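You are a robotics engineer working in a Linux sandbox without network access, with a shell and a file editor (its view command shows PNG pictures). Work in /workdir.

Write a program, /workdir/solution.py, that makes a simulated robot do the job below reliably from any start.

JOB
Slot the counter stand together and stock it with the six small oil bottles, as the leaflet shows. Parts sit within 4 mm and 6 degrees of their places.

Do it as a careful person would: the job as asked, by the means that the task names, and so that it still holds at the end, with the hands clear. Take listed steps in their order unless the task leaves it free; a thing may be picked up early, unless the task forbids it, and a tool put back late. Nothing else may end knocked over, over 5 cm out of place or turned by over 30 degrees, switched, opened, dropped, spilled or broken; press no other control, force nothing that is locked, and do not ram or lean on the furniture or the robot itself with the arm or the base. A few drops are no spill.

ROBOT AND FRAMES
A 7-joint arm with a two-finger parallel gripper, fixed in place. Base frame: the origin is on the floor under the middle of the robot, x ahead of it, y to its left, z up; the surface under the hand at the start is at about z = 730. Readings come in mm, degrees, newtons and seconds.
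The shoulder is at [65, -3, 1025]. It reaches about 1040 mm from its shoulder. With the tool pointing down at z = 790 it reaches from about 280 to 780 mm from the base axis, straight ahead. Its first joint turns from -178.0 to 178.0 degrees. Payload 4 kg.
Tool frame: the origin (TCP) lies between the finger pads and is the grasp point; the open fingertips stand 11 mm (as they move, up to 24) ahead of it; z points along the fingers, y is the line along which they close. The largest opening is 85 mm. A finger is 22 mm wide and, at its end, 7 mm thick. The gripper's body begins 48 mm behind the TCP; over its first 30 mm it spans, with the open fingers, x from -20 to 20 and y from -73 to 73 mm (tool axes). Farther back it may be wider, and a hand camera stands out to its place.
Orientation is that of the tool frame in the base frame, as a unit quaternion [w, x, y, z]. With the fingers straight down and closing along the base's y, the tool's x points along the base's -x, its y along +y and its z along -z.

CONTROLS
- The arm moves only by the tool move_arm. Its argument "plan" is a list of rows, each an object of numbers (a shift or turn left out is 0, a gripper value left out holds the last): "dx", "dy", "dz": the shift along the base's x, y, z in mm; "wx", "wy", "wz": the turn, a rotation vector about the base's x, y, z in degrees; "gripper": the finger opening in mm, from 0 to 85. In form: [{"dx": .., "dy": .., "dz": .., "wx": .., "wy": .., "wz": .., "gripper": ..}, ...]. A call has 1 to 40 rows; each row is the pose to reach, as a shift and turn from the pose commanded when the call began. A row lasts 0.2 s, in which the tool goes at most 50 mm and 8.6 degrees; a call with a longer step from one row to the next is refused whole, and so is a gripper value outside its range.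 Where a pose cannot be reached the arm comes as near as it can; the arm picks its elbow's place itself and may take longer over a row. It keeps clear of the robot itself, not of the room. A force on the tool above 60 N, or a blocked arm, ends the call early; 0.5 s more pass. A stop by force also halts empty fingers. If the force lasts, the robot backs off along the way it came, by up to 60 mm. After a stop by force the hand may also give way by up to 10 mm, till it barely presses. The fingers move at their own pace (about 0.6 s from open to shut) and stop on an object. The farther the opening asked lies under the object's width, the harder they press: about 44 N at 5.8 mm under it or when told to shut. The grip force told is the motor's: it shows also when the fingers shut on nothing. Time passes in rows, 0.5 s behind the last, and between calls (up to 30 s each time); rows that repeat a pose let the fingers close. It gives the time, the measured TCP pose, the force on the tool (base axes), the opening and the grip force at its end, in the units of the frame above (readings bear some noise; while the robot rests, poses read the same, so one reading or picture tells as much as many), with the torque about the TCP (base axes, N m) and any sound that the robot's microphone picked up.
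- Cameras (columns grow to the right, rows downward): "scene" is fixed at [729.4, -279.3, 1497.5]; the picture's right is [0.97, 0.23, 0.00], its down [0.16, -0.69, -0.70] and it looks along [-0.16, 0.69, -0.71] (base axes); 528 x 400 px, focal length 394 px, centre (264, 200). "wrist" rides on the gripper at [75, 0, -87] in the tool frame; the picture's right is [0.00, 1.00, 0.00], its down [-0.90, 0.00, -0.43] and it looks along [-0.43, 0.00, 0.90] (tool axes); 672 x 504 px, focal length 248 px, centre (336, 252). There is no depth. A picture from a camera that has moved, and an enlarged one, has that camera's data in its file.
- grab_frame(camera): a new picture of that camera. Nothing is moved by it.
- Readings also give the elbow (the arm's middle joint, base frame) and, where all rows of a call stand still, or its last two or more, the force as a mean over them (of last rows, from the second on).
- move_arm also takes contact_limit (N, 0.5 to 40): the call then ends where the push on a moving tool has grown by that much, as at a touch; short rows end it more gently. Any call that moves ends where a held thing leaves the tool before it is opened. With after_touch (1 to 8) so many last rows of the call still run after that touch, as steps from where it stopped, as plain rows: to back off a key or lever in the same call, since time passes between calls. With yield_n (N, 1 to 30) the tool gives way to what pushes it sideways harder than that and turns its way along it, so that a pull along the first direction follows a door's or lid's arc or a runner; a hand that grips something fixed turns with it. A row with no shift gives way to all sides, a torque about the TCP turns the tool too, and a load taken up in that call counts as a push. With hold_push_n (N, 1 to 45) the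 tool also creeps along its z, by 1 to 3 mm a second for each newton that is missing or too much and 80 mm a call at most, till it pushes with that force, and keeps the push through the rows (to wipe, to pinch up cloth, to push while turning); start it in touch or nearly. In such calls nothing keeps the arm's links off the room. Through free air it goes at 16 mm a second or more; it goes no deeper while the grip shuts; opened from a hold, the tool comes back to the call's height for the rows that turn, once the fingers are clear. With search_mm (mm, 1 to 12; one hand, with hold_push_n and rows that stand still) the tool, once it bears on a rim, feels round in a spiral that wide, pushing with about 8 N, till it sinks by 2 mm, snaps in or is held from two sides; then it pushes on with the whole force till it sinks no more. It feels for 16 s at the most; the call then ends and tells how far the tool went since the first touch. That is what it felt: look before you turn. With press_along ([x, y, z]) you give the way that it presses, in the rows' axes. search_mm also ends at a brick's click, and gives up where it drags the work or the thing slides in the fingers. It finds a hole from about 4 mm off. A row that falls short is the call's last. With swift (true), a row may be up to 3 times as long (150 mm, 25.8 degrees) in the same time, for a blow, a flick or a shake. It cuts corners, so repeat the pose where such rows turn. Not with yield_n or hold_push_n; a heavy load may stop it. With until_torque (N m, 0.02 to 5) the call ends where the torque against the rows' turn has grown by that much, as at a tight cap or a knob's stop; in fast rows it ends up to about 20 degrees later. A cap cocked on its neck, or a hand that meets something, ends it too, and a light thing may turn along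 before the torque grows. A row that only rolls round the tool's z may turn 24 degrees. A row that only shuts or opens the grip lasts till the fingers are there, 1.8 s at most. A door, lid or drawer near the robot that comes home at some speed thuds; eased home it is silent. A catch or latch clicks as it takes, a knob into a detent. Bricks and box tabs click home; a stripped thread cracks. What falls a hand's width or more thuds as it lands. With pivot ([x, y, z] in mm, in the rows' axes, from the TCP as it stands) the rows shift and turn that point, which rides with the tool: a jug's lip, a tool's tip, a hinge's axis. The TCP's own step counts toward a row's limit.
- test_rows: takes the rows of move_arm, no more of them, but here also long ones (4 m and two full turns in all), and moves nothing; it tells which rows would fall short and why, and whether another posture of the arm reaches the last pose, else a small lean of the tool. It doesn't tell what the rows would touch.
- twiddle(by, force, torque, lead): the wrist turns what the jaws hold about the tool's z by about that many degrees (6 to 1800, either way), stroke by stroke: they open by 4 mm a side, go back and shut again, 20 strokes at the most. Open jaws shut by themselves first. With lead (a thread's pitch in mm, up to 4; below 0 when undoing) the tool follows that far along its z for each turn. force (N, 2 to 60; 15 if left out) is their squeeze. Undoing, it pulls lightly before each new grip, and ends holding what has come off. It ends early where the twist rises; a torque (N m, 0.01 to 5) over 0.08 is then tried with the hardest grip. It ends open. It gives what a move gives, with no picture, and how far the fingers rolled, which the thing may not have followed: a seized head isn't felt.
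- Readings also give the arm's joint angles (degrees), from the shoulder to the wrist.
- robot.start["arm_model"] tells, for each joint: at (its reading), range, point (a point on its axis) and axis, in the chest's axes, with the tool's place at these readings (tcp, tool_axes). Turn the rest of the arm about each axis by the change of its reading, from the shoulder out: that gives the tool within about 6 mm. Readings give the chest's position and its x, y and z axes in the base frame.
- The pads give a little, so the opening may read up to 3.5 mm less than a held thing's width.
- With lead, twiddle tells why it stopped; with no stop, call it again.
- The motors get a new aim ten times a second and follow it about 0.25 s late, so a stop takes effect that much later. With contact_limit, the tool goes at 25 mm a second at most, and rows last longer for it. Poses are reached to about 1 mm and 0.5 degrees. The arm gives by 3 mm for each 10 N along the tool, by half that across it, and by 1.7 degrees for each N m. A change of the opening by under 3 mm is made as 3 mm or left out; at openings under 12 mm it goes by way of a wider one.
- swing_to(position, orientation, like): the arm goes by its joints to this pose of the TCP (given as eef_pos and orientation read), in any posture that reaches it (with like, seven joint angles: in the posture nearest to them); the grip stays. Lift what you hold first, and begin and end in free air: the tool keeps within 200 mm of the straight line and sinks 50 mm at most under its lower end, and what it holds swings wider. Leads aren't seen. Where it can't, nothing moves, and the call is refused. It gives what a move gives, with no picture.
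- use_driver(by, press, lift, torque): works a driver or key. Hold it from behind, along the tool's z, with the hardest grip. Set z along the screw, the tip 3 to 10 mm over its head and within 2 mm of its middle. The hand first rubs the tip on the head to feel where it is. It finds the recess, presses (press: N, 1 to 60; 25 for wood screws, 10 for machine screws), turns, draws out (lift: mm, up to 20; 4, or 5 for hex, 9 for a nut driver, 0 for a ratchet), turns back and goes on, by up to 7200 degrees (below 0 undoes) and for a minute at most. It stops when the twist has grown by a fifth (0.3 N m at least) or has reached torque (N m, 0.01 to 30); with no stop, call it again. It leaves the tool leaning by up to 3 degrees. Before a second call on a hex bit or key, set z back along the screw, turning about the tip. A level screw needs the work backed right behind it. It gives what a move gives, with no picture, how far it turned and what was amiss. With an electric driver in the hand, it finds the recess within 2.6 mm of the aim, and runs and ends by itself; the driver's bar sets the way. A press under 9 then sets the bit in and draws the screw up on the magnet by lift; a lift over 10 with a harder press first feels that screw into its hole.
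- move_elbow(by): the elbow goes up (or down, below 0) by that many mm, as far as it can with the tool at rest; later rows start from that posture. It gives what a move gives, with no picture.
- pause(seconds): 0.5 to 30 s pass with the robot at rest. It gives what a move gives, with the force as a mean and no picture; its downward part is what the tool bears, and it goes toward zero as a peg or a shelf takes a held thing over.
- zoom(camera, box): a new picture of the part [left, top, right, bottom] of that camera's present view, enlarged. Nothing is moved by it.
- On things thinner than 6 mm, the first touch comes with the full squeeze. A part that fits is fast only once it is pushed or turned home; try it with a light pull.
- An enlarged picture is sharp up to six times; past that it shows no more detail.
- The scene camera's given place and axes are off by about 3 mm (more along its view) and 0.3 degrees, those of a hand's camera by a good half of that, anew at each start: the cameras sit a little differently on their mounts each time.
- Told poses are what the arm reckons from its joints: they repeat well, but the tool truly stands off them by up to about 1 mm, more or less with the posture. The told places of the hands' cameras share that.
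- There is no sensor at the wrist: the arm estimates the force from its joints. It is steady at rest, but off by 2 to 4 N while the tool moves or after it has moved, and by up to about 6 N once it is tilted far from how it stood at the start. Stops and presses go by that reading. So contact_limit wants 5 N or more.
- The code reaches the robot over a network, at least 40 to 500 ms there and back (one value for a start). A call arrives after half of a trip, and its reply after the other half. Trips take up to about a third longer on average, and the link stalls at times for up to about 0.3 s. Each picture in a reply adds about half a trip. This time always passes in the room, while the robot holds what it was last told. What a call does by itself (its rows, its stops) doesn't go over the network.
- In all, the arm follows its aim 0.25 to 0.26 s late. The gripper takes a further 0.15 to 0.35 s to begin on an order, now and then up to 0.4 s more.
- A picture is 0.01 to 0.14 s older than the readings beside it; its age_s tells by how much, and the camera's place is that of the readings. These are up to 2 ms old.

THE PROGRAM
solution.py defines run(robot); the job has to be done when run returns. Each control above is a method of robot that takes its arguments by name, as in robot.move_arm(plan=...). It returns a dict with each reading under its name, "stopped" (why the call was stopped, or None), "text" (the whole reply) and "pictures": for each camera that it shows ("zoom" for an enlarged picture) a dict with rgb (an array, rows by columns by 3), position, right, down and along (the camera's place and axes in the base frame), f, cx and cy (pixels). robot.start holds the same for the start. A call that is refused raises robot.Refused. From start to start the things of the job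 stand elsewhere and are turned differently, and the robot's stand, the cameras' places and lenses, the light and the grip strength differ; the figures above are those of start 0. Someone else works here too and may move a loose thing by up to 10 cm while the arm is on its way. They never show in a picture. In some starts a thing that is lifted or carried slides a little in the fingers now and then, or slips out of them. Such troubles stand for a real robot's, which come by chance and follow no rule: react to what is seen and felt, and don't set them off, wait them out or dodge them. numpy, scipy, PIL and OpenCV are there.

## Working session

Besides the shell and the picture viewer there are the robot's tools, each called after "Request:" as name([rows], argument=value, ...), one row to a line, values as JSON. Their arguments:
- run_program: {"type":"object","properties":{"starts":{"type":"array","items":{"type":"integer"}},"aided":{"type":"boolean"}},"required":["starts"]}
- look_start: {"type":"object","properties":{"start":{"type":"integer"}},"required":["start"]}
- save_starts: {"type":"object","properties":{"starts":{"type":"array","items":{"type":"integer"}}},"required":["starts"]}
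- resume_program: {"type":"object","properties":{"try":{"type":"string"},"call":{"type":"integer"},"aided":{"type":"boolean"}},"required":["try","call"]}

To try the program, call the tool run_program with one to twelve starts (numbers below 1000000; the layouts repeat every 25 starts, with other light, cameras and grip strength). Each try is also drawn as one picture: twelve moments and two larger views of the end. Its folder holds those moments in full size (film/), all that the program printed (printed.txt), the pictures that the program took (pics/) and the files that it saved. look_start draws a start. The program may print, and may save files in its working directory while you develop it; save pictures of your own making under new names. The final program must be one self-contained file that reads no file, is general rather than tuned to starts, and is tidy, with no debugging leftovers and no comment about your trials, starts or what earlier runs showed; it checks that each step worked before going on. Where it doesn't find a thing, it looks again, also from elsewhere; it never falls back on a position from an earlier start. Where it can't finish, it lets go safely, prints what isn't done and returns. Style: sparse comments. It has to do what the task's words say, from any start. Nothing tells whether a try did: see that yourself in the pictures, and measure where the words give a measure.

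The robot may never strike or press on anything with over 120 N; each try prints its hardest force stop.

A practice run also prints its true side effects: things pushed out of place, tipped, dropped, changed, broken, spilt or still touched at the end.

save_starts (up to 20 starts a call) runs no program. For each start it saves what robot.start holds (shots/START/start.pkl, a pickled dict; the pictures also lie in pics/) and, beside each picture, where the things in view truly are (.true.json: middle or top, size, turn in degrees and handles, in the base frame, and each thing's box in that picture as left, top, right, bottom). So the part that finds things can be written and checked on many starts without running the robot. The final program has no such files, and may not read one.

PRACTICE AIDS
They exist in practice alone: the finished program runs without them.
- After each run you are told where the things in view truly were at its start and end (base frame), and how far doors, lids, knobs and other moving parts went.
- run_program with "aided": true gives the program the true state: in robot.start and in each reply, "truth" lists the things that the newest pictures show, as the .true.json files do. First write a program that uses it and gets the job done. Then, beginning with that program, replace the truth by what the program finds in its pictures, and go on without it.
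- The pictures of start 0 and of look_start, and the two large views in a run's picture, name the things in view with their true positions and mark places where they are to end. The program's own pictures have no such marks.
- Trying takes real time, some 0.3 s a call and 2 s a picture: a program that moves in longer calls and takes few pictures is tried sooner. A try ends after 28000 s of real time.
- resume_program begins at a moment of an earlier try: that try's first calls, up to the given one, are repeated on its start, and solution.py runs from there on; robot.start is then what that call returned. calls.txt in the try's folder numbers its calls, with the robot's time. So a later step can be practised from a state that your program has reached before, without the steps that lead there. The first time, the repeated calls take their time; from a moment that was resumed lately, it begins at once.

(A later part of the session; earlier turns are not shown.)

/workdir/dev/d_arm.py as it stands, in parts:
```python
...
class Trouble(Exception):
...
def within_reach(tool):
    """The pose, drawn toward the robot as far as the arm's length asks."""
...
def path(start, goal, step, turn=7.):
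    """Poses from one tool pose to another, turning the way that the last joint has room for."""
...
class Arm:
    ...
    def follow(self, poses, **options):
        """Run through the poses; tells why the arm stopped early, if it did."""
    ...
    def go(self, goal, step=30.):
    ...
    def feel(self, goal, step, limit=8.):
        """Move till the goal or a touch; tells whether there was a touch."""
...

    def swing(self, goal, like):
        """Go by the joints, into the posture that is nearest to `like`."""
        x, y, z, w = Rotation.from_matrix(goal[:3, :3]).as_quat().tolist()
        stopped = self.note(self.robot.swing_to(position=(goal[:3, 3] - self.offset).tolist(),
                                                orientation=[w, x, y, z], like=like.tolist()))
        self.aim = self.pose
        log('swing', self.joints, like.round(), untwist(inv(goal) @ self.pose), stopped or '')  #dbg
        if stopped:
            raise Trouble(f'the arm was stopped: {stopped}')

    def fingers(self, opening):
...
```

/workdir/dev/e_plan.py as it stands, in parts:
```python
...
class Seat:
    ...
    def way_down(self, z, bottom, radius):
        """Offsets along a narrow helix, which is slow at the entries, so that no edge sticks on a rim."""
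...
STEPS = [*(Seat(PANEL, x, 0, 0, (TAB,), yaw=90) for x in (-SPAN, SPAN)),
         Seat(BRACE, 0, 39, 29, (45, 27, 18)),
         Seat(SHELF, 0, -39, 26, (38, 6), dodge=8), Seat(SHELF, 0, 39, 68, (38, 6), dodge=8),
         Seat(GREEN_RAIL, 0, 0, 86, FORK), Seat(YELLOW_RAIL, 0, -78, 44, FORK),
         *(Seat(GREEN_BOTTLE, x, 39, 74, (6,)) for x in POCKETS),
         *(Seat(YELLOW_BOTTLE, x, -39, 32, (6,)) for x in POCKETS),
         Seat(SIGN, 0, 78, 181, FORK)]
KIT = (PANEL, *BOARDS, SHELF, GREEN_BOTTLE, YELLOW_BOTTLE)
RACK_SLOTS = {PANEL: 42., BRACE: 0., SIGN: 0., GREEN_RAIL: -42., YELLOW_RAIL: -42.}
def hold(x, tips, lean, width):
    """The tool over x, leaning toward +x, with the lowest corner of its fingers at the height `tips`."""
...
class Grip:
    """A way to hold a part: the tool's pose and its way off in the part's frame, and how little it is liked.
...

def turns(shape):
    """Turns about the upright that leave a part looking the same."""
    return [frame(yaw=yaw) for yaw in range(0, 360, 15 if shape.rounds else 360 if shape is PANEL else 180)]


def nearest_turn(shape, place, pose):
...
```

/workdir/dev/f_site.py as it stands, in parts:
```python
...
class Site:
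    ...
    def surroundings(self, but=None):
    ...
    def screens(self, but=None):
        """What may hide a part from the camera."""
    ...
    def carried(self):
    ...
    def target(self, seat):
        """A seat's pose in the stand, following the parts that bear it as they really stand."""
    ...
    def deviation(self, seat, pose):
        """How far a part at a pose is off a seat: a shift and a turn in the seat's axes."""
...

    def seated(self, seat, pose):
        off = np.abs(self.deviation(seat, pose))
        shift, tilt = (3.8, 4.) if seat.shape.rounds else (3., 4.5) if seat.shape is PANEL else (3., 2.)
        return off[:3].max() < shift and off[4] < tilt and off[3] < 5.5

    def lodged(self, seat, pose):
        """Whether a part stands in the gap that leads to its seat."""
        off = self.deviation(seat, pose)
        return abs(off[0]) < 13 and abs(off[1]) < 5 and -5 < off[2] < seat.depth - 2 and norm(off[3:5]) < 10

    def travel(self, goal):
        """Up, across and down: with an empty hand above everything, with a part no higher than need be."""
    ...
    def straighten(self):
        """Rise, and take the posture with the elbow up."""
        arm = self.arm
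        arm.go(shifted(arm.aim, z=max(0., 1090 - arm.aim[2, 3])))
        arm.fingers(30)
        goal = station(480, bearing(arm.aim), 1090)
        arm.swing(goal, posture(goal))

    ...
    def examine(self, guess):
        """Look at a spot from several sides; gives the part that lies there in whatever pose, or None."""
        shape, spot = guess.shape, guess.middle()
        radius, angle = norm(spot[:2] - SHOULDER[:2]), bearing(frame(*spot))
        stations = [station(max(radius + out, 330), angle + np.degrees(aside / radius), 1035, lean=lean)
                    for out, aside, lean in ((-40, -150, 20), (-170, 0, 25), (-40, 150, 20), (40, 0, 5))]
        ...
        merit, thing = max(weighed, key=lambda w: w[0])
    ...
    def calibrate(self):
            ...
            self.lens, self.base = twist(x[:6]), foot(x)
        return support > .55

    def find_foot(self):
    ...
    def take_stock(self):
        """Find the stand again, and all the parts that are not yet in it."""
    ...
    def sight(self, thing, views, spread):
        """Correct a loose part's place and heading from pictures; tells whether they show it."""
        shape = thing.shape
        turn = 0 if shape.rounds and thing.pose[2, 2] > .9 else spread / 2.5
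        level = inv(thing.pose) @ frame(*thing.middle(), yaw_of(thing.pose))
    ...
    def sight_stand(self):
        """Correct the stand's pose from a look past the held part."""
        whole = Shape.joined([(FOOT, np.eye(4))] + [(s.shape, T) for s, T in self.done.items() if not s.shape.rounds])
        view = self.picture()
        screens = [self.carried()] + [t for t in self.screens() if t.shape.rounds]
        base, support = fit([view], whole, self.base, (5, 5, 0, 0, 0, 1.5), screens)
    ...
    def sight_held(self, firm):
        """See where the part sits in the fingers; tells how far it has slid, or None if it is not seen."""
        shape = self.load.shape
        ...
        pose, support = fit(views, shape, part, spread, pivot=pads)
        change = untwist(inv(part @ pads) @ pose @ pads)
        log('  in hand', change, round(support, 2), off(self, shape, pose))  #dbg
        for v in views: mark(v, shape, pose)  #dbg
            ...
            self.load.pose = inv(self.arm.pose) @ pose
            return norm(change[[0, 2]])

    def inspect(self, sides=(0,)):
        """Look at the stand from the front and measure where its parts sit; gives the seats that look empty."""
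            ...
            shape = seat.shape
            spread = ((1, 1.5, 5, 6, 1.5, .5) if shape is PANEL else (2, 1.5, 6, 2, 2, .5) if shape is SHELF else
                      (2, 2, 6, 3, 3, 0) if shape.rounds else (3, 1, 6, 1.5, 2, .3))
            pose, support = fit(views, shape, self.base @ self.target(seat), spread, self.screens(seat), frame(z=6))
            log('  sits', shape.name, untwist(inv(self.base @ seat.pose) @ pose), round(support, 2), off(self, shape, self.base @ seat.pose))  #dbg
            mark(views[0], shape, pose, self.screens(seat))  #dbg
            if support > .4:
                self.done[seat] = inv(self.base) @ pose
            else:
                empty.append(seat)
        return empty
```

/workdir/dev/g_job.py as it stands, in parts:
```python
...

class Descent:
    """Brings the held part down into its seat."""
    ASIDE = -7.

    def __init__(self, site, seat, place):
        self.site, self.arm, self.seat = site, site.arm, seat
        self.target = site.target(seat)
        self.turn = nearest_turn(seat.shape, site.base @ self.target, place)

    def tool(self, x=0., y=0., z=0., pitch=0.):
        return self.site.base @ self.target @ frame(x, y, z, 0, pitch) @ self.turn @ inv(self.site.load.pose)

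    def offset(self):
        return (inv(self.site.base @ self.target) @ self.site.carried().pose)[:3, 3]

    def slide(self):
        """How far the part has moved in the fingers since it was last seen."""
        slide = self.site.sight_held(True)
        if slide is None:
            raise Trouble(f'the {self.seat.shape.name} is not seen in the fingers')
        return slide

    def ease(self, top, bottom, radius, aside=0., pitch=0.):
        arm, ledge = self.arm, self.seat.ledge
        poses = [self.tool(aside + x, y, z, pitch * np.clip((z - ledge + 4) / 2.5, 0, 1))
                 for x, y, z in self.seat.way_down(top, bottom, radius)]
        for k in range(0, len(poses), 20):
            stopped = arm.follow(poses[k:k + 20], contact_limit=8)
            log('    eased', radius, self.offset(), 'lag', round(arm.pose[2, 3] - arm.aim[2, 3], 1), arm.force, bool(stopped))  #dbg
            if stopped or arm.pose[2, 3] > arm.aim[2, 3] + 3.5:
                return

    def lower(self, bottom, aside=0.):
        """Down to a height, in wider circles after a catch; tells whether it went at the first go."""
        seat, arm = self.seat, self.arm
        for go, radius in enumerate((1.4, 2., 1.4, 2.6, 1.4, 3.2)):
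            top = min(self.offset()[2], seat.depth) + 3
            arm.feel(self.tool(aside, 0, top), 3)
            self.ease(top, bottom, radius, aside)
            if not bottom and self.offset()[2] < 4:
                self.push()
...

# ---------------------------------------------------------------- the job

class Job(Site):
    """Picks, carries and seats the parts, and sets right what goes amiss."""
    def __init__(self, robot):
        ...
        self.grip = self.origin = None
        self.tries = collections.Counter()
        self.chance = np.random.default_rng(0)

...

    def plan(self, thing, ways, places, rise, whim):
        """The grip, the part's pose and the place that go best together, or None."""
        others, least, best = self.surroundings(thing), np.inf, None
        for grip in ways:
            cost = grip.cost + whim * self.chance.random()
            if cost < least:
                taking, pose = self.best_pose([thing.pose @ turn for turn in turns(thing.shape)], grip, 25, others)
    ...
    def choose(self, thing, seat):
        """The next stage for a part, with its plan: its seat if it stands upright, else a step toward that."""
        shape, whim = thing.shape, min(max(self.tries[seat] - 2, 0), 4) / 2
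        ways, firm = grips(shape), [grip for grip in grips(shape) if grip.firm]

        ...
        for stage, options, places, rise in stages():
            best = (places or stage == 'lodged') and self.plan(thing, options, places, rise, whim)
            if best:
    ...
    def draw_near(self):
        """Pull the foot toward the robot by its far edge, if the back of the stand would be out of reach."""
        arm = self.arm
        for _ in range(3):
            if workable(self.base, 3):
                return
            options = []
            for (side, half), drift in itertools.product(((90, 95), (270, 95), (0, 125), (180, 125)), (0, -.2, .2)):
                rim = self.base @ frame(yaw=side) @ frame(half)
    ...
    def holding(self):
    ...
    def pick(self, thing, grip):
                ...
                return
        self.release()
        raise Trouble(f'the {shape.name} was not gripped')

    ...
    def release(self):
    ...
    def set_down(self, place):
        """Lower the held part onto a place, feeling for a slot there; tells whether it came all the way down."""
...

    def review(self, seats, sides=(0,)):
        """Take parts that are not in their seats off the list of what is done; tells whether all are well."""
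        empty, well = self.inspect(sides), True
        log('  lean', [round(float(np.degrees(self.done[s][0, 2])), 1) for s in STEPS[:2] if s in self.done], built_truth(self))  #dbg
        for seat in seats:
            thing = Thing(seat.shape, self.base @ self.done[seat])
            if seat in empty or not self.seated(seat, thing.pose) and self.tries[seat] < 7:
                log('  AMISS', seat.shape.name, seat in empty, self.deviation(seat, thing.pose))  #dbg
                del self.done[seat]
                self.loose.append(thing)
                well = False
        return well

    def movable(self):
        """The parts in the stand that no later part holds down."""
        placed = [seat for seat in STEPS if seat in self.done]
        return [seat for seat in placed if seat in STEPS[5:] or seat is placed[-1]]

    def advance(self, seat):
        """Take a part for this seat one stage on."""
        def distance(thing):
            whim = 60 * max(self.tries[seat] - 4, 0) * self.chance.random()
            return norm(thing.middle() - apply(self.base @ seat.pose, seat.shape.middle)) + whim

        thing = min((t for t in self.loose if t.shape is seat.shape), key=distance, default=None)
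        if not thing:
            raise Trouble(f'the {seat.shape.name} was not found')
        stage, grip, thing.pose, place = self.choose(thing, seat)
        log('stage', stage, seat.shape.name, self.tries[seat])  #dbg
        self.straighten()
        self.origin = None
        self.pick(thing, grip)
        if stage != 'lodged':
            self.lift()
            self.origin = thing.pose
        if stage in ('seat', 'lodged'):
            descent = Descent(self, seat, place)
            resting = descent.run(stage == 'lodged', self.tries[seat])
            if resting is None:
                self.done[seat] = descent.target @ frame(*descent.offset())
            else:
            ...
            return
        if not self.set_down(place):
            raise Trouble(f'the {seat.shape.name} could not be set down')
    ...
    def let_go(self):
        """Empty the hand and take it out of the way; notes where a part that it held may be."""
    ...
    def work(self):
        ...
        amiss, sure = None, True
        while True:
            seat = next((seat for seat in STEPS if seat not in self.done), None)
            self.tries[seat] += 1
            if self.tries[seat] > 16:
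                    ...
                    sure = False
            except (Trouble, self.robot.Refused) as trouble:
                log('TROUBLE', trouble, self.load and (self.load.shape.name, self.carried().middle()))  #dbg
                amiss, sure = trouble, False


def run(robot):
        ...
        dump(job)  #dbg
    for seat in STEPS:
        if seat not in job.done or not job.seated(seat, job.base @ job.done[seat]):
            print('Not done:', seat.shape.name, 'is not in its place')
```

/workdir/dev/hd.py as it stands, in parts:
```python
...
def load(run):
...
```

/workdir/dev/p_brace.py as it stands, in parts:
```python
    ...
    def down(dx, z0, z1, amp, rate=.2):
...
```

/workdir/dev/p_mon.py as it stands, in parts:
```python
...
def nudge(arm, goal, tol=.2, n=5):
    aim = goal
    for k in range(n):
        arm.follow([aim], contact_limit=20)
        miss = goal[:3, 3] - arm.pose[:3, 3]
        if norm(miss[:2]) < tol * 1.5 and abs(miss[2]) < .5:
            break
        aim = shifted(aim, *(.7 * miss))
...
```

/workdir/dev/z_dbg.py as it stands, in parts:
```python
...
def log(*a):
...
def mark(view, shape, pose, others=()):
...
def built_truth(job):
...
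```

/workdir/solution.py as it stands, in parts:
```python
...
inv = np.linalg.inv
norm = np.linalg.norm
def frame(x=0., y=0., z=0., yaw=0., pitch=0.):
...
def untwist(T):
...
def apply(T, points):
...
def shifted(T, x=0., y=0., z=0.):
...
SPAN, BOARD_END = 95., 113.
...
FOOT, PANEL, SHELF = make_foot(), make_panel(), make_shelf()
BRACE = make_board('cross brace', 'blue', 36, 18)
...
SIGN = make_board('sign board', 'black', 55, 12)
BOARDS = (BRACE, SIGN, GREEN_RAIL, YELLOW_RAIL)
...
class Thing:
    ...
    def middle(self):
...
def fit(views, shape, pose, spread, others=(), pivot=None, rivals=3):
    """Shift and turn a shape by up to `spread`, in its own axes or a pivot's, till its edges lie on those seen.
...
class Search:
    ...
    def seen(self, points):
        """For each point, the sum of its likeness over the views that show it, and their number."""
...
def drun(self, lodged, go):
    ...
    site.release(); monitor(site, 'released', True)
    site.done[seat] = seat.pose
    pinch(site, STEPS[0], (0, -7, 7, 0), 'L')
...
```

```bash
cd /workdir; grep -v ' miss ' runs/026_start26/log.txt | sed 's/  */ /g; s/\[ /[/g' | awk '/stage seat green rail 1/{f=1} f{print} /stage seat green rail 3/{exit}' | grep -E 'green rail|set down|TROUBLE|sight|LIES' | cut -c1-140; python dev/vw.py 026_start26 1 1 134
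```

```text
[76|326] stage seat green rail 1
[76|329] pick green rail [-4. 0. 41.22] lean 16 firm [13. 51. 0. 81. -15. 35. 44.]
[77|334] sight [0.34 1.03 0. 0. 0. 0.09] 0.96 err [0.8 -0.5 0. ] tilt 0
[79|339] sight [0.47 0.01 0. 0. 0. -0. ] 1.0 err [0.4 -0.5 0. ] tilt 0
[82|351] CAUGHT green rail [0.11 0.26 19.27]
[84|359] CAUGHT green rail [-6.83 0.53 17.29]
[86|365] CAUGHT green rail [-6.93 0.53 17.7 ]
[88|371] CAUGHT green rail [-6.26 0.64 18.18]
[90|377] CAUGHT green rail [-6.79 0.76 17.99]
[92|383] CAUGHT green rail [-7.23 0.72 18.34]
[94|389] CAUGHT green rail [-6.2 0.53 18.66]
[96|392] TROUBLE the green rail does not go in ('green rail', array([507.33, 384.57, 856.2 ]))
[98|400] set down 0 [0.38 0.36 -1.1 ] [-1.1 -1.7 0.1]
[98|404] LIES side panel [436.0, 437.0, 842.0] -36.0 4
[98|404] LIES side panel [588.0, 324.0, 842.0] -37.0 4
[103|422] found green rail 1.22 [670.4 186.36 742. ] 46 err [0.9 0. 0. ] tilt 0
[107|434] found green rail 1.25 [670.15 186.53 742. ] 46 err [0.9 -0.3 0. ] tilt 0
[134|515] stage seat green rail 3
```

View /tmp/m.png

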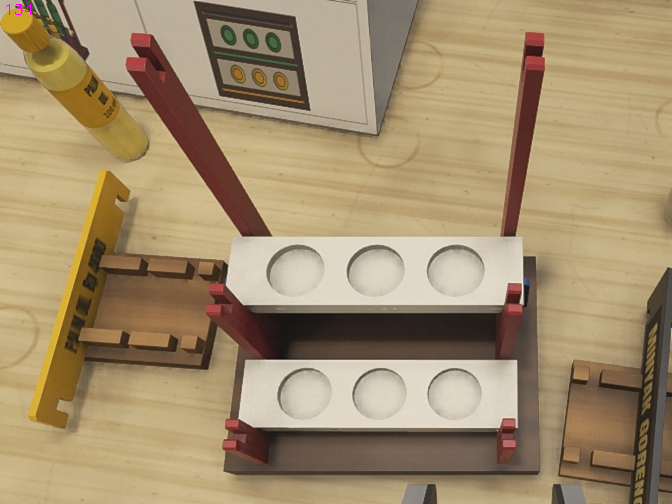

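```bash
cd /workdir; grep -v ' miss ' runs/026_start26/log.txt | sed 's/  */ /g; s/\[ /[/g' | awk '/stage seat green rail 1/{f=1} f{print} /stage seat green rail 3/{exit}' | sed -n 8,24p | cut -c1-130;  grep -v ' miss ' runs/026_start26/log.txt | sed 's/  */ /g; s/\[ /[/g' | grep -B8 'stage seat green rail 1' | cut -c1-150
```

```text
[79|340] fingers 0 6.0 
[79|340] width 6.0 [-1.1 -1. 0.7] 19.0
[81|346] in hand [-0. 0.83 0.06 0. -0. -0.19] 0.99 err [-0.4 -0.3 0.1] tilt 1
[82|347] stand [0.44 0.44 0. 0. 0. 0.1 ] 0.95
[82|349] eased 1.4 [0.34 0.9 23.97] lag 0.6 [0. -1.3 -0.3] False
[82|350] eased 1.4 [0.05 0.34 19.37] lag 2.4 [-1.9 0.9 3.8] False
[82|351] CAUGHT green rail [0.11 0.26 19.27]
[84|354] in hand [-0. -0.01 -0.24 0. -0. -0.16] 0.96 err [0.1 0. 0.1] tilt 0
[84|357] eased 1.4 [-6.72 0.56 17.39] lag 2.6 [-1.6 -1. 4.3] False
[84|358] eased 1.4 [-6.72 0.56 17.29] lag 3.3 [-1.6 -1. 4.3] False
[84|359] CAUGHT green rail [-6.83 0.53 17.29]
[86|362] in hand [0. -0.02 0.21 -0. -0. -0.09] 0.94 err [-0.2 0.6 0.3] tilt 0
[86|364] eased 2.0 [-6.94 0.71 17.71] lag 3.7 [-1.2 -1.1 5.3] False
[86|365] CAUGHT green rail [-6.93 0.53 17.7 ]
[88|368] in hand [0. 0.04 -0.27 -0. 0. 0.07] 0.95 err [-0.7 -0.4 0.5] tilt 1
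[88|370] eased 1.4 [-6.23 0.82 18.18] lag 4.2 [-2.1 -0.1 4.4] False
[88|371] CAUGHT green rail [-6.26 0.64 18.18]
[76|326] foot [-0.36 -0.32 0. 0. 0. -0.14] 0.93
[76|326] sits side panel [-0.29 0.66 0.43 4.32 -0.04 -0.1 ] 0.86 err [0.5 -7.5 0.5] tilt 4
[76|326] sits side panel [-0.48 0.35 0.74 4.04 0.12 -0.2 ] 0.89 err [0.8 -7.8 0.5] tilt 4
[76|326] sits cross brace [2.8 -0.36 0. 0. 0. -0.02] 0.0 err [2.8 1. 3. ] tilt 1
[76|326] sits shelf [1.55 -0.57 1.02 0.41 -0.14 -0.18] 0.74 err [1.9 1.2 1. ] tilt 0
[76|326] sits shelf [4.8 -0.47 0.26 -0.22 -0.12 -0.02] 0.7 err [5.6 0.6 1. ] tilt 0
[76|326] lean [4.3, 4.0] si(-87,842)t4 si(103,842)t4 cr(3,788)t1 bo(6,813)t0 bo(2,771)t0
[76|326] plan 4.8
[76|326] stage seat green rail 1
--
[251|940] foot [-0.82 -0.22 0. 0. 0. -0.1 ] 0.93
[251|940] sits side panel [-0.54 0.81 -0.27 4.2 0.29 0.1 ] 0.84 err [1.8 -7.3 0.5] tilt 4
[251|940] sits side panel [-0.39 0.3 0.47 3.94 0.11 -0.11] 0.88 err [1.1 -6.7 0.5] tilt 4
[251|940] sits cross brace [2.17 -0.16 2.23 0.07 0.37 -0.06] 0.8 err [3.2 1.3 3. ] tilt 1
[251|940] sits shelf [1.53 -0.36 0.86 0.4 -0.44 -0.24] 0.73 err [1.4 0.9 1. ] tilt 0
[251|940] sits shelf [4.21 -0.3 0.4 -0.11 -0.4 -0.2 ] 0.75 err [4.6 1.1 1. ] tilt 0
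[251|940] lean [4.2, 3.9] si(-88,842)t4 si(102,842)t4 cr(3,788)t1 bo(5,813)t0 bo(1,771)t0
[251|940] plan 2.5
[251|940] stage seat green rail 11
--
[307|1123] foot [-0.72 -0.23 0. 0. 0. -0.1 ] 0.94
[307|1123] sits side panel [-0.62 0.83 -0.09 4.38 0.23 0.11] 0.84 err [1. -8. 0.5] tilt 4
[307|1123] sits side panel [-0.32 0.36 0.51 3.95 0. -0.16] 0.88 err [1. -6.8 0.5] tilt 4
[307|1123] sits cross brace [2.21 -0.2 1.9 0.03 0.62 -0.01] 0.67 err [3.3 1.3 3. ] tilt 1
[307|1123] sits shelf [1.59 -0.47 0.8 0.24 -0.25 -0.23] 0.72 err [1.5 0.9 1. ] tilt 0
[307|1123] sits shelf [4.38 -0.46 0.37 -0.06 -0.21 -0.17] 0.71 err [4.7 1. 1. ] tilt 0
[307|1123] lean [4.4, 3.9] si(-87,842)t4 si(102,842)t4 cr(3,788)t1 bo(5,813)t0 bo(1,771)t0
[307|1123] plan 2.1
[307|1123] stage seat green rail 13
```

```bash
cd /workdir; python dev/vw.py 026_start26 2 0.8 81 82 83; ls runs/026_start26/film; sed 's/  */ /g; s/\[ /[/g' runs/026_start26/log.txt | grep -E '^\[(82|84)\|' | cut -c1-250 | head -12
```

```text
00_0s.png
01_58s.png
02_167s.png
03_297s.png
04_463s.png
05_735s.png
06_1014s.png
07_1257s.png
08_1554s.png
09_1979s.png
10_2315s.png
11_2628s.png
[82|347] stand [0.44 0.44 0. 0. 0. 0.1 ] 0.95
[82|348] miss [0.06 -0.46 -0.05] [-0.23 -0.25 0.07] F [-3.1 0.7 -1. ] [0.01, -0.39, 0.15] j [66.6, 47.1, 35.3, 72.4, -10.1, 63.1, -73.5] 
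[82|349] miss [0.77 -0.94 0.55] [0.08 -0.33 0.26] F [0. -1.3 -0.3] [-0.02, -0.27, 0.1] j [66.5, 47.2, 35.0, 73.0, -10.2, 62.0, -73.4] 
[82|349] eased 1.4 [0.34 0.9 23.97] lag 0.6 [0. -1.3 -0.3] False
[82|350] miss [0.06 0.14 2.35] [0.16 -0.25 -0.1 ] F [-1.9 0.9 3.8] [-0.18, -0.14, 0.0] j [66.4, 47.5, 34.8, 73.3, -10.4, 61.5, -73.7] 
[82|350] eased 1.4 [0.05 0.34 19.37] lag 2.4 [-1.9 0.9 3.8] False
[82|351] miss [0. -0.1 -0.6] [-0.02 0. 0.11] F [-0.8 1.5 -2.2] [-0.14, -0.18, 0.0] j [66.4, 47.5, 34.8, 73.3, -10.3, 61.6, -73.7] 
[82|351] CAUGHT green rail [0.11 0.26 19.27]
[84|354] in hand [-0. -0.01 -0.24 0. -0. -0.16] 0.96 err [0.1 0. 0.1] tilt 0
[84|355] miss [0.29 0.3 -1.12] [0.32 -0.07 -0.15] F [-1.5 1.7 -5.1] [0.04, -0.18, 0.01] j [66.2, 47.3, 34.7, 73.4, -10.5, 61.5, -73.5] 
[84|356] miss [0.78 -0.61 1.41] [0.2 -0.39 -0.03] F [0.6 -0.5 -0.5] [0.09, -0.25, 0.01] j [67.0, 47.0, 34.9, 73.4, -10.1, 62.0, -74.0] 
[84|357] miss [0.49 -0.52 2.61] [0.13 -0.24 -0.05] F [-1.6 -1. 4.3] [0.12, -0.31, 0.0] j [66.9, 47.5, 34.6, 73.7, -10.3, 61.3, -74.1] 
```

View /tmp/m.png

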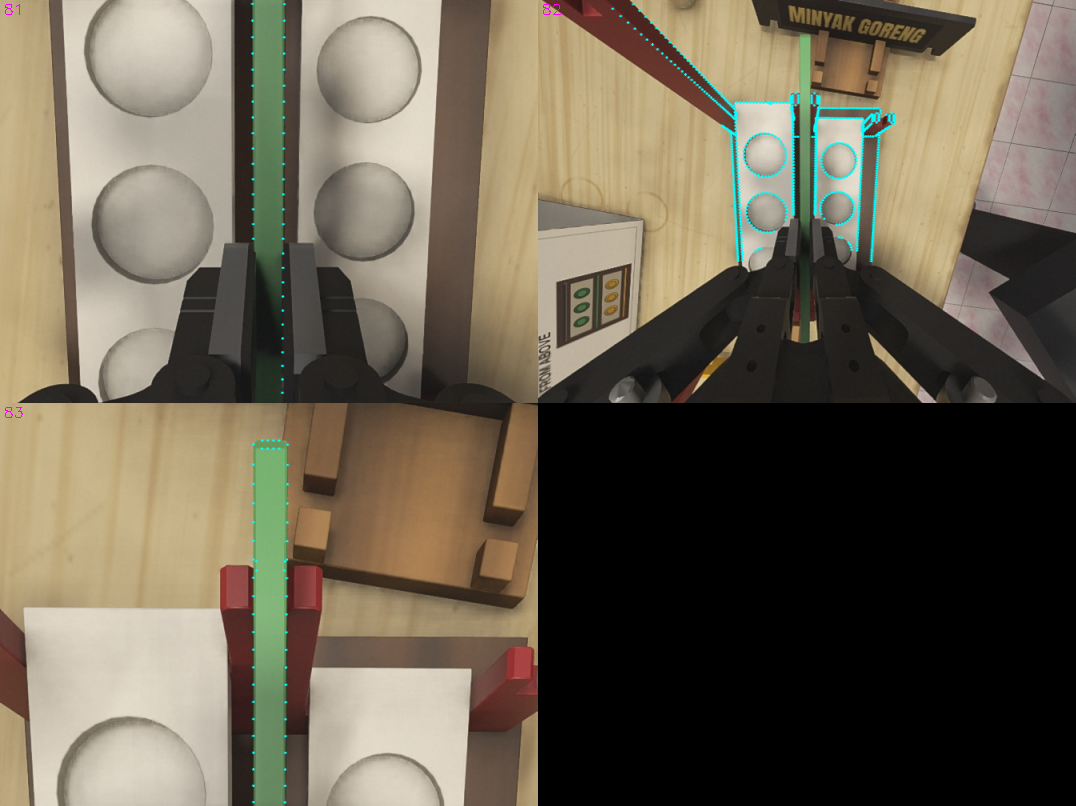

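```bash
cd /workdir; for f in runs/021_*/log.txt; do grep -v ' miss ' $f | sed 's/  */ /g; s/\[ /[/g' | awk '/pick (green|yellow) rail|pick sign/{f=1; printf "\n%s %s %s: ", $3, $4, $7} /pick .* bottle/{f=0} f && /eased/{gsub(/[\[\]]/," "); printf "%s/%s ", $6, $8}'; done; echo
```

```text
green rail 41.22]: 23.36/-0.0 16.95/1.6 11.76/0.4 10.74/3.4 1.94/2.0 
yellow rail 32.22]: 24.28/0.9 16.69/1.3 12.49/1.1 8.51/1.1 1.88/1.9 
green rail 41.22]: 24.1/0.7 18.2/2.8 12.81/1.4 10.7/3.3 2.21/2.2 
yellow rail 32.22]: 24.18/0.8 16.19/0.8 12.19/0.8 8.28/0.9 1.08/1.1 
sign board 56.22]: 23.65/0.2 18.14/2.7 12.25/0.8 10.34/2.9 3.64/3.6 
green rail 41.22]: 23.78/0.4 16.21/0.8 13.3/1.9 10.9/3.5 3.21/3.2 
yellow rail 41.22]: 23.4/0.0 17.2/1.8 11.91/0.5 9.49/2.1 1.13/1.1 
sign board 56.22]: 24.23/0.8 16.73/1.3 12.02/0.6 10.52/3.1 2.27/2.2 
green rail 41.22]: 23.04/-0.4 16.67/1.2 11.56/0.1 8.58/1.1 0.87/0.8 
yellow rail 32.22]: 22.8/-0.6 17.03/1.6 11.4/-0.0 9.81/2.4 1.11/1.1 
sign board 56.22]: 
green rail 41.22]: 23.71/0.3 16.61/1.2 11.61/0.2 10.8/3.4 3.34/3.3 
yellow rail 32.22]: 23.33/-0.1 15.84/0.4 12.52/1.1 7.83/0.4 0.93/0.9 
sign board 56.22]: 24.22/0.8 16.21/0.8 12.22/0.8 10.79/3.4 5.3/5.3 
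```

```bash
cd /workdir; cat runs/02[1-8]_*/log.txt | sed 's/  */ /g; s/\[ /[/g; s/ \]/]/g' | python3 -c "
import sys,re
last=''
for l in sys.stdin:
    if ' pick ' in l: last=l.split(' pick ')[1][:12]; n=0
    if 'in hand' in l and 'wide' not in l:
        n+=1
        v=[float(x) for x in re.search(r'\[([^\]|]*)\]',l.split('in hand')[1]).group(1).split()]
        if n==1 and max(abs(v[0]),abs(v[2]),abs(v[4]))>1.3: print(last, l.split('in hand')[1].strip()[:100])
" | head -40; cat runs/02[1-8]_*/log.txt | grep -c ' pick '
```

```text
green rail [ [-0. 0.16 -3.4 0. -0. -0.03] 1.0
shelf [0. 0. [0.09 -0.02 -6.4 -0.12 0.34 0.42] 0.93
shelf [0. 0. [0.08 -0.54 -5.67 -0.23 0.21 -0.2] 0.92
green rail [ [-0. 0.27 -2.5 0. 0. -0.08] 1.0
green bottle [0.13 0.12 -3.33 0.06 -0.54 -0.] 0.87
shelf [0. 0. [0.03 -0.46 -3.34 -0.04 0.15 -0.18] 0.96
green bottle [0.07 -0.01 -5.62 0. 0.13 0.] 0.95
shelf [0. 0. [0.29 0.67 -5.4 0.02 0.67 -0.02] 0.82
green rail [ [0. 0.58 -2.45 -0. 0. 0.34] 0.98
green bottle [0. 0.62 -2.24 -0.23 0.5 -0.] 0.92
side panel [ [0.3 0.55 -4.52 -0.27 4.63 0.07] 0.98
cross brace  [0. 0.55 -4.1 0. 0. -0.05] 0.92 err [0.2 -1.6 4.5] tilt 3
154
```

```bash
cd /workdir; cp -r dev /tmp/dev_bak4; python - <<'EOF'
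import re
def sub(path, old, new, n=1):
    s=open(path).read()
    assert s.count(old)>=1, (path, old[:60])
    s=s.replace(old,new) if n==0 else s.replace(old,new,n)
    open(path,'w').write(s)
def between(path, a, b, new):
    s=open(path).read()
    i=s.index(a); j=s.index(b,i+1) if b else len(s)
    open(path,'w').write(s[:i]+new+s[j:])
for p in ('dev/f_site.py','dev/g_job.py','dev/z_dbg.py','dev/p_mon.py'):
    s=open(p).read().replace('self.done','self.placed').replace('job.done','job.placed').replace('site.done','site.placed'); open(p,'w').write(s)

sub('dev/d_arm.py','''    def swing(self, goal, like):''','''    def press_to(self, goal, limit):
        """Like feel, and then on by what friction and give have left of the way."""
        for _ in range(3):
            rest = goal[:3, 3] - self.pose[:3, 3]
            if norm(rest) < .4 or self.feel(goal if _ == 0 else shifted(self.aim, *(.8 * rest)), 1.5, limit):
                return

    def swing(self, goal, like):''')
sub('dev/d_arm.py','''        for _ in range(3):
            rest = goal[:3, 3] - self.pose[:3, 3]
            if norm(rest) < .4 or self.feel(goal if _ == 0 else shifted(self.aim, *(.8 * rest)), 1.5, limit):
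                return
''','''        aim = goal
        for _ in range(3):
            if self.feel(aim, 1.5, limit) or norm((goal - self.pose)[:3, 3]) < .4:
                return
            aim = shifted(aim, *(.7 * (goal - self.pose)[:3, 3]))
''')

sub('dev/e_plan.py','''KIT = (PANEL''','''LEFT, RIGHT = PANELS = STEPS[:2]
KIT = (PANEL''')
sub('dev/e_plan.py','''def turns(shape):''','''POST_GRIPS = [Grip(abs(lean - 25) / 10, hold(78 - 16 * np.sin(np.radians(lean)), 188, lean, 9), 9, 30, (0, 0, 40), True)
              for lean in (15, 25, 35, 45)]


def turns(shape):''')

sub('dev/f_site.py','for s in STEPS[:2] if s in self.placed]','for s in PANELS if s in self.placed]')
between('dev/f_site.py','    def seated(self','    def lodged(self','''    def lean(self, panel):
        """How many degrees a panel leans to the right."""
        return np.degrees(self.placed[panel][0, 2])

    def seated(self, seat):
        """Whether a part sits in its place; for the sign, the stand must be upright too."""
        if seat not in self.placed:
            return False
        off = np.abs(self.deviation(seat, self.base @ self.placed[seat]))
        shift, tilt = (3.8, 4.) if seat.shape.rounds else (3., 3.) if seat.shape is PANEL else (3., 2.)
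        upright = seat.shape is not SIGN or abs(self.placed[seat][0, 3]) < 2.2
        return off[:3].max() < shift and off[4] < tilt and (off[3] < 5.5 or seat.shape is PANEL) and upright

''')
sub('dev/f_site.py','''        arm.go(shifted(arm.aim, z=max(0., 1090 - arm.aim[2, 3])))
        arm.fingers(30)
''','''        arm.follow([within_reach(T) for T in path(arm.aim, shifted(arm.aim, z=max(0., 1090 - arm.aim[2, 3])), 30)])
        if arm.pose[2, 3] < 1000:
            raise Trouble('the hand cannot rise')
        arm.fingers(30)
''')
sub('dev/f_site.py','max(radius + out, 330)','max(radius + out, 380)')
between('dev/f_site.py','''            spread = ((1, 1.5, 5, 6''','''            if support > .4:''','''            spread = ((1, 1.5, 5, 6, 1.5, .5) if shape is PANEL else (2, 1.5, 6, 2, 2, .5) if shape is SHELF else
                      (2, 2, 6, 3, 3, 0) if shape.rounds else (3, 1, 8, 1.5, 3, .3))
            guesses = [self.target(seat)]
            if norm(self.deviation(seat, self.base @ self.placed[seat])[:3]) > 2:
                guesses.append(self.placed[seat])
            pose, support = max((fit(views, shape, self.base @ guess, spread, self.screens(seat), frame(z=6))
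                                 for guess in guesses), key=lambda result: result[1])
            log('  sits', shape.name, untwist(inv(self.base @ seat.pose) @ pose), round(support, 2), off(self, shape, pose))  #dbg
            mark(views[0], shape, pose, self.screens(seat))  #dbg
''')

between('dev/g_job.py','class Descent:','# ---------------------------------------------------------------- the job','''class Descent:
    """Brings the held part down into its seat. The joints are snug, so a part stays where it is let go."""

    def __init__(self, site, seat, place):
        self.site, self.arm, self.seat = site, site.arm, seat
        self.target = site.target(seat)
        self.turn = nearest_turn(seat.shape, site.base @ self.target, place)

    def tool(self, x=0., y=0., z=0., pitch=0.):
        return self.site.base @ self.target @ frame(x, y, z, 0, pitch) @ self.turn @ inv(self.site.load.pose)

    def place(self):
        """The part's pose in the stand."""
        return inv(self.site.base) @ self.site.carried().pose @ inv(self.turn)

    def offset(self):
        return (inv(self.target) @ self.place())[:3, 3]

    def sight(self):
        if not self.site.sight_held(True):
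            raise Trouble(f'the {self.seat.shape.name} is not seen in the fingers')

    def ease(self, top, bottom, radius, aside, pitch):
        arm, seat = self.arm, self.seat
        limit, lag = (8, 3.5) if seat.shape is PANEL or seat.shape.rounds else (12, 5.5)
        poses = [self.tool(aside + x, y, z, pitch * np.clip((z - seat.ledge + 4) / 2.5, 0, 1))
                 for x, y, z in seat.way_down(top, bottom, radius)]
        for k in range(0, len(poses), 20):
            stopped = arm.follow(poses[k:k + 20], contact_limit=limit)
            log('    eased', radius, self.offset(), 'lag', round(arm.pose[2, 3] - arm.aim[2, 3], 1), arm.force, bool(stopped))  #dbg
            if stopped or arm.pose[2, 3] > arm.aim[2, 3] + lag:
                return

    def lower(self, bottom, enough, aside=0., pitch=0.):
        """Down toward a height, again in other circles after a catch; tells whether it got low enough."""
        seat, arm = self.seat, self.arm
        for radius in (1.4, 2., 1.4, 2.6, 1.4, 3.2):
            top = min(self.offset()[2], seat.depth) + 3
            arm.feel(self.tool(aside, 0, top, pitch), 3)
            self.ease(top, bottom, radius, aside, pitch)
            if self.offset()[2] < enough:
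                return True
            arm.follow([shifted(arm.pose, z=.5)])
            log('  CAUGHT', seat.shape.name, self.offset())  #dbg
            self.sight()
            if self.offset()[2] < enough:
                return True
        return False

    def push(self):
        shape = self.seat.shape
        self.arm.feel(self.tool(z=-12), 1.5, 6 if shape.rounds else 10 if shape is PANEL else 15)
        log('  pushed', self.site.deviation(self.seat, self.site.carried().pose), self.arm.force, self.arm.reply['torque'])  #dbg
        if self.offset()[2] < -6:
            raise Trouble(f'the {shape.name} has missed its seat')

    def sweep(self):
        """Land the brace beside its place and slide it along till both loose panels drop into its notches."""
        ledge = self.seat.ledge
        self.target = shifted(self.target, -self.target[0, 3])
        if not self.lower(ledge + 2, ledge + 5, 7):
            return False
        for x, z, limit in ((7, ledge - 1.8, 10), (-5.3, ledge - 1.8, 14), (-2.8, ledge - 1.8, 14), (-2.8, 3, 10), (1, -4, 25)):
            stopped = self.arm.feel(self.tool(x, 0, z), .7, limit)
            log('    swept', self.offset(), self.arm.force, self.arm.reply['torque'], stopped)  #dbg
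        return True

    def run(self, lodged, go):
        """Seat the part; gives the pose in the stand that it was brought to."""
        seat, arm, board = self.seat, self.arm, self.seat.shape in BOARDS
        if not lodged:
            self.site.travel(self.tool(y=-seat.dodge, z=seat.depth + 20))
            self.sight()
            self.site.sight_stand()
        ends = apply(inv(self.target) @ self.place(), [(-SPAN, 0, 0), (SPAN, 0, 0)])[:, 2]
        log('  ends', ends) if lodged else 0  #dbg
        if board and ends.max() < seat.ledge - 2.5:
            self.push()
        else:
            if lodged and board:
                arm.feel(self.tool(self.offset()[0], 0, seat.ledge + 5), 1.5, 20)
            if seat.shape is BRACE:
                self.sweep()
            elif self.lower(0, seat.ledge - 3 if board else 4, pitch=board * lodged * (-1) ** go):
                self.push()
        if self.offset()[2] > seat.depth - 4:
            raise Trouble(f'the {seat.shape.name} does not go in')
        if seat.shape is SIGN and self.offset()[2] < 4:
            x, y, z = self.offset()
            arm.press_to(self.tool(-self.target[0, 3] * (1 + .3 * lodged), y, z), 15)
            log('  squared', self.place()[:3, 3] - seat.pose[:3, 3], arm.force)  #dbg
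        return self.place()


''')
sub('dev/f_site.py','''tells how far it has slid, or None if it is not seen."""''','''tells whether it is seen there."""''')
sub('dev/f_site.py','''        change = untwist(inv(part @ pads) @ pose @ pads)
        log('  in hand', change,''','''        log('  in hand', untwist(inv(part @ pads) @ pose @ pads),''')
sub('dev/f_site.py','''            return norm(change[[0, 2]])
''','''        return support > .5
''')

sub('dev/g_job.py','''        self.tries = collections.Counter()
''','''        self.tries, self.failed = collections.Counter(), collections.Counter()
''')
sub('dev/g_job.py','def plan(self, thing, ways, places, rise, whim):','def plan(self, thing, ways, places, rise, others):')
sub('dev/g_job.py','''        others, least, best = self.surroundings(thing), np.inf, None
        for grip in ways:
            cost = grip.cost + whim * self.chance.random()
''','''        least, best = np.inf, None
        for grip in ways:
            cost = grip.cost + 1.5 * self.failed[grip]
''')
sub('dev/g_job.py','''        shape, whim = thing.shape, min(max(self.tries[seat] - 2, 0), 4) / 2
''','''        shape = thing.shape
''')
sub('dev/g_job.py','self.plan(thing, options, places, rise, whim)','self.plan(thing, options, places, rise, self.surroundings(thing))')
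sub('dev/g_job.py','''        self.release()
        raise Trouble(f'the {shape.name} was not gripped')''','''        self.failed[grip] += 1
        self.release()
        raise Trouble(f'the {shape.name} was not gripped')''')

between('dev/g_job.py','    def review(self','        stage, grip, thing.pose, place','''    def review(self, seats, sides=(0,)):
        """Measure the stand, and count parts as loose that are not in the gaps of their seats; tells if none is."""
        empty, well = self.inspect(sides), True
        log('  lean', [round(float(self.lean(s)), 1) for s in PANELS if s in self.placed], built_truth(self))  #dbg
        for seat in seats:
            pose = self.base @ self.placed[seat]
            if seat in empty or not self.lodged(seat, pose):
                log('  AMISS', seat.shape.name, seat in empty, self.deviation(seat, pose))  #dbg
                del self.placed[seat]
                self.loose.append(Thing(seat.shape, pose))
                well = False
        return well

    def movable(self):
        """The parts in the stand that no later part holds down."""
        placed = [seat for seat in STEPS if seat in self.placed]
        return [seat for seat in placed if seat in STEPS[5:] or seat is placed[-1]]

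    def pending(self):
        """The first seat that is empty, or whose part does not sit right and can still be seen to."""
        return next((seat for seat in STEPS if seat not in self.placed
                     or seat in self.movable() and not self.seated(seat) and self.tries[seat] < 7), None)

    def askew(self, seat):
        """Whether the panels should be set upright before a part goes into this seat."""
        if seat in (*PANELS, None) or STEPS[-1] in self.placed or self.tries[seat, 'plumb'] > 2:
            return False
        left, right = self.lean(LEFT), self.lean(RIGHT)
        if seat.shape is SIGN:
            return abs(left - right) > .45 or abs(left) > 1.5
        return not seat.shape.rounds and (abs(left - right) > 1 or abs(left) > 1.5)

    def plumb(self, panel, shifts):
        """Take a panel by the top of its tall post and draw that to these distances from upright."""
        arm, thing = self.arm, Thing(PANEL, self.base @ self.placed[panel])
        best = self.plan(thing, POST_GRIPS, None, 0, self.surroundings(panel))
        if not best:
            return
        grip = self.grip = best[0]
        tool = thing.pose @ grip.tool
        self.travel(shifted(tool, z=40))
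        self.sight_stand()
        if not arm.feel(self.base @ self.placed[panel] @ grip.tool, 5, 6):
            arm.fingers(0)
            for x in shifts if self.holding() else ():
                arm.press_to(self.base @ shifted(panel.pose, x) @ grip.tool, 15)
                log('  plumbed', x, (inv(self.base) @ arm.pose @ inv(grip.tool))[:3, 3] - panel.pose[:3, 3], arm.force)  #dbg
                self.placed[panel] = panel.pose
        self.release()

    def square_up(self):
        """Set both panels upright. A left one that leans in comes out only when the right one pushes it."""
        left = self.lean(LEFT)
        self.straighten()
        pushing = left > .7 and STEPS[2] in self.placed
        if pushing or abs(self.lean(RIGHT)) > .2:
            self.plumb(RIGHT, (-min(7 + 3.4 * left, 14), 0) if pushing else (0,))
            self.inspect()
        if abs(self.lean(LEFT)) > .2:
            self.plumb(LEFT, (0,))

    def advance(self, seat):
        """Take a part for this seat one stage on."""
        def distance(thing):
            whim = 60 * max(self.tries[seat] - 4, 0) * self.chance.random()
            return norm(thing.middle() - apply(self.base @ seat.pose, seat.shape.middle)) + whim

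        if seat in self.placed:
            self.loose.append(Thing(seat.shape, self.base @ self.placed.pop(seat)))
        thing = min((t for t in self.loose if t.shape is seat.shape), key=distance, default=None)
        if not thing:
            raise Trouble(f'the {seat.shape.name} was not found')
''')
between('dev/g_job.py','''            descent = Descent(self, seat, place)''','''        if not self.set_down(place):''','''            self.placed[seat] = Descent(self, seat, place).run(stage == 'lodged', self.tries[seat])
            self.release()
            if not self.review([seat]):
                raise Trouble(f'the {seat.shape.name} is not in its place')
            return
''')
between('dev/g_job.py','''            seat = next((seat for seat in STEPS if seat not in self.placed), None)''','''            except (Trouble, self.robot.Refused) as trouble:''','''            seat = self.pending()
            try:
                if not sure:
                    self.tries[seat, 'look'] += 1
                    self.let_go()
                    self.take_stock()
                    sure = self.review(self.movable(), (-90, 0, 90))
                elif self.askew(seat):
                    self.tries[seat, 'plumb'] += 1
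                    self.square_up()
                    sure = self.review(self.movable())
                elif seat:
                    self.tries[seat] += 1
                    self.draw_near()
                    self.advance(seat)
                else:
                    sure = self.review(self.movable(), (-90, 0, 90))
                    if not self.pending():
                        return None
''')
sub('dev/g_job.py','''        while True:
            seat = self.pending()
''','''        while max(self.tries.values(), default=0) < PATIENCE:
            seat = self.pending()
''')
sub('dev/g_job.py','''                amiss, sure = trouble, False
''','''                amiss, sure = trouble, False
        return amiss or 'a part does not stay in its place'
''')
sub('dev/g_job.py','class Job(Site):','PATIENCE = 12\n\n\nclass Job(Site):')
between('dev/g_job.py','''    for seat in STEPS:
        if seat not in job.placed''',None,'''    for name, count in collections.Counter(seat.shape.name for seat in STEPS if not job.seated(seat)).items():
        print(f'Not done: {count} x {name} not in place')
''')
sub('dev/f_site.py','''        screens = [self.carried()] + [t for t in self.screens() if t.shape.rounds]''','''        screens = [t for t in self.screens() if t.shape.rounds] + ([self.carried()] if self.load else [])''')
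sub('dev/f_site.py','''"""Correct the stand's pose from a look past the held part."""''','''"""Correct the stand's pose from a look past the hand."""''')
EOF
cat > dev/p_three.py <<'EOF'
PATIENCE = 4
_adv = Job.advance
def adv(self, seat):
    if seat is STEPS[3]:
        raise SystemExit
    return _adv(self, seat)
Job.advance = adv
_run0 = run
def run(robot):
    try:
        _run0(robot)
    except SystemExit:
        pass
EOF
python dev/build.py p_three.py; python -m pyflakes solution.py 2>/dev/null | head
```

```text
1900 lines
```

```bash
cd /workdir && ls dev && wc -l dev/*.py solution.py && cat dev/p_three.py dev/lg.sh dev/build.py
```

```text
a_geom.py
b_shapes.py
base.py
build.py
c_vision.py
d_arm.py
e_plan.py
exp.py
f_site.py
g_job.py
hd.py
lg.sh
lib.py
mont.py
p_brace.py
p_mon.py
p_sing.py
p_three.py
p_x1.py
p_x2.py
t_cal.py
t_cal2.py
t_col.py
t_det.py
t_fit.py
t_plan.py
t_tumble.py
tr.py
util.py
vw.py
x_motion0.py
z_dbg.py
    65 dev/a_geom.py
   253 dev/b_shapes.py
    60 dev/base.py
    11 dev/build.py
   336 dev/c_vision.py
   183 dev/d_arm.py
   165 dev/e_plan.py
    16 dev/exp.py
   341 dev/f_site.py
   464 dev/g_job.py
     9 dev/hd.py
    26 dev/lib.py
    11 dev/mont.py
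    55 dev/p_brace.py
    77 dev/p_mon.py
    16 dev/p_sing.py
    13 dev/p_three.py
    32 dev/p_x1.py
    38 dev/p_x2.py
    26 dev/t_cal.py
    20 dev/t_cal2.py
    42 dev/t_col.py
    10 dev/t_det.py
    23 dev/t_fit.py
    28 dev/t_plan.py
    38 dev/t_tumble.py
    20 dev/tr.py
    21 dev/util.py
    12 dev/vw.py
    38 dev/x_motion0.py
    78 dev/z_dbg.py
  1900 solution.py
  4427 total
PATIENCE = 4
_adv = Job.advance
def adv(self, seat):
    if seat is STEPS[3]:
        raise SystemExit
    return _adv(self, seat)
Job.advance = adv
_run0 = run
def run(robot):
    try:
        _run0(robot)
    except SystemExit:
        pass
#!/bin/bash
# lg.sh RUN [grep -E pattern]
for f in /workdir/runs/$1*/log.txt; do echo "== $f"; grep -v ' miss ' $f | grep -E "${2:-.}" | sed 's/  */ /g; s/\[ /[/g; s/ \]/]/g' | cut -c1-${3:-150}; done
import sys,re
D='/workdir/dev/'
s=''.join(open(D+n).read() for n in ('a_geom.py','b_shapes.py','c_vision.py','d_arm.py','e_plan.py','f_site.py','g_job.py'))
if len(sys.argv)>1 and sys.argv[1]=='final':
    s=''.join(l for l in s.splitlines(True) if not l.rstrip().endswith('#dbg'))
else:
    s+=open(D+'z_dbg.py').read()
    for p in sys.argv[1:]: s+='\n\n'+open(D+p).read()
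s=re.sub(r'\n{4,}','\n\n\n',s)
open('/workdir/solution.py','w').write(s)
compile(s,'solution.py','exec'); print(len(s.splitlines()),'lines')
```

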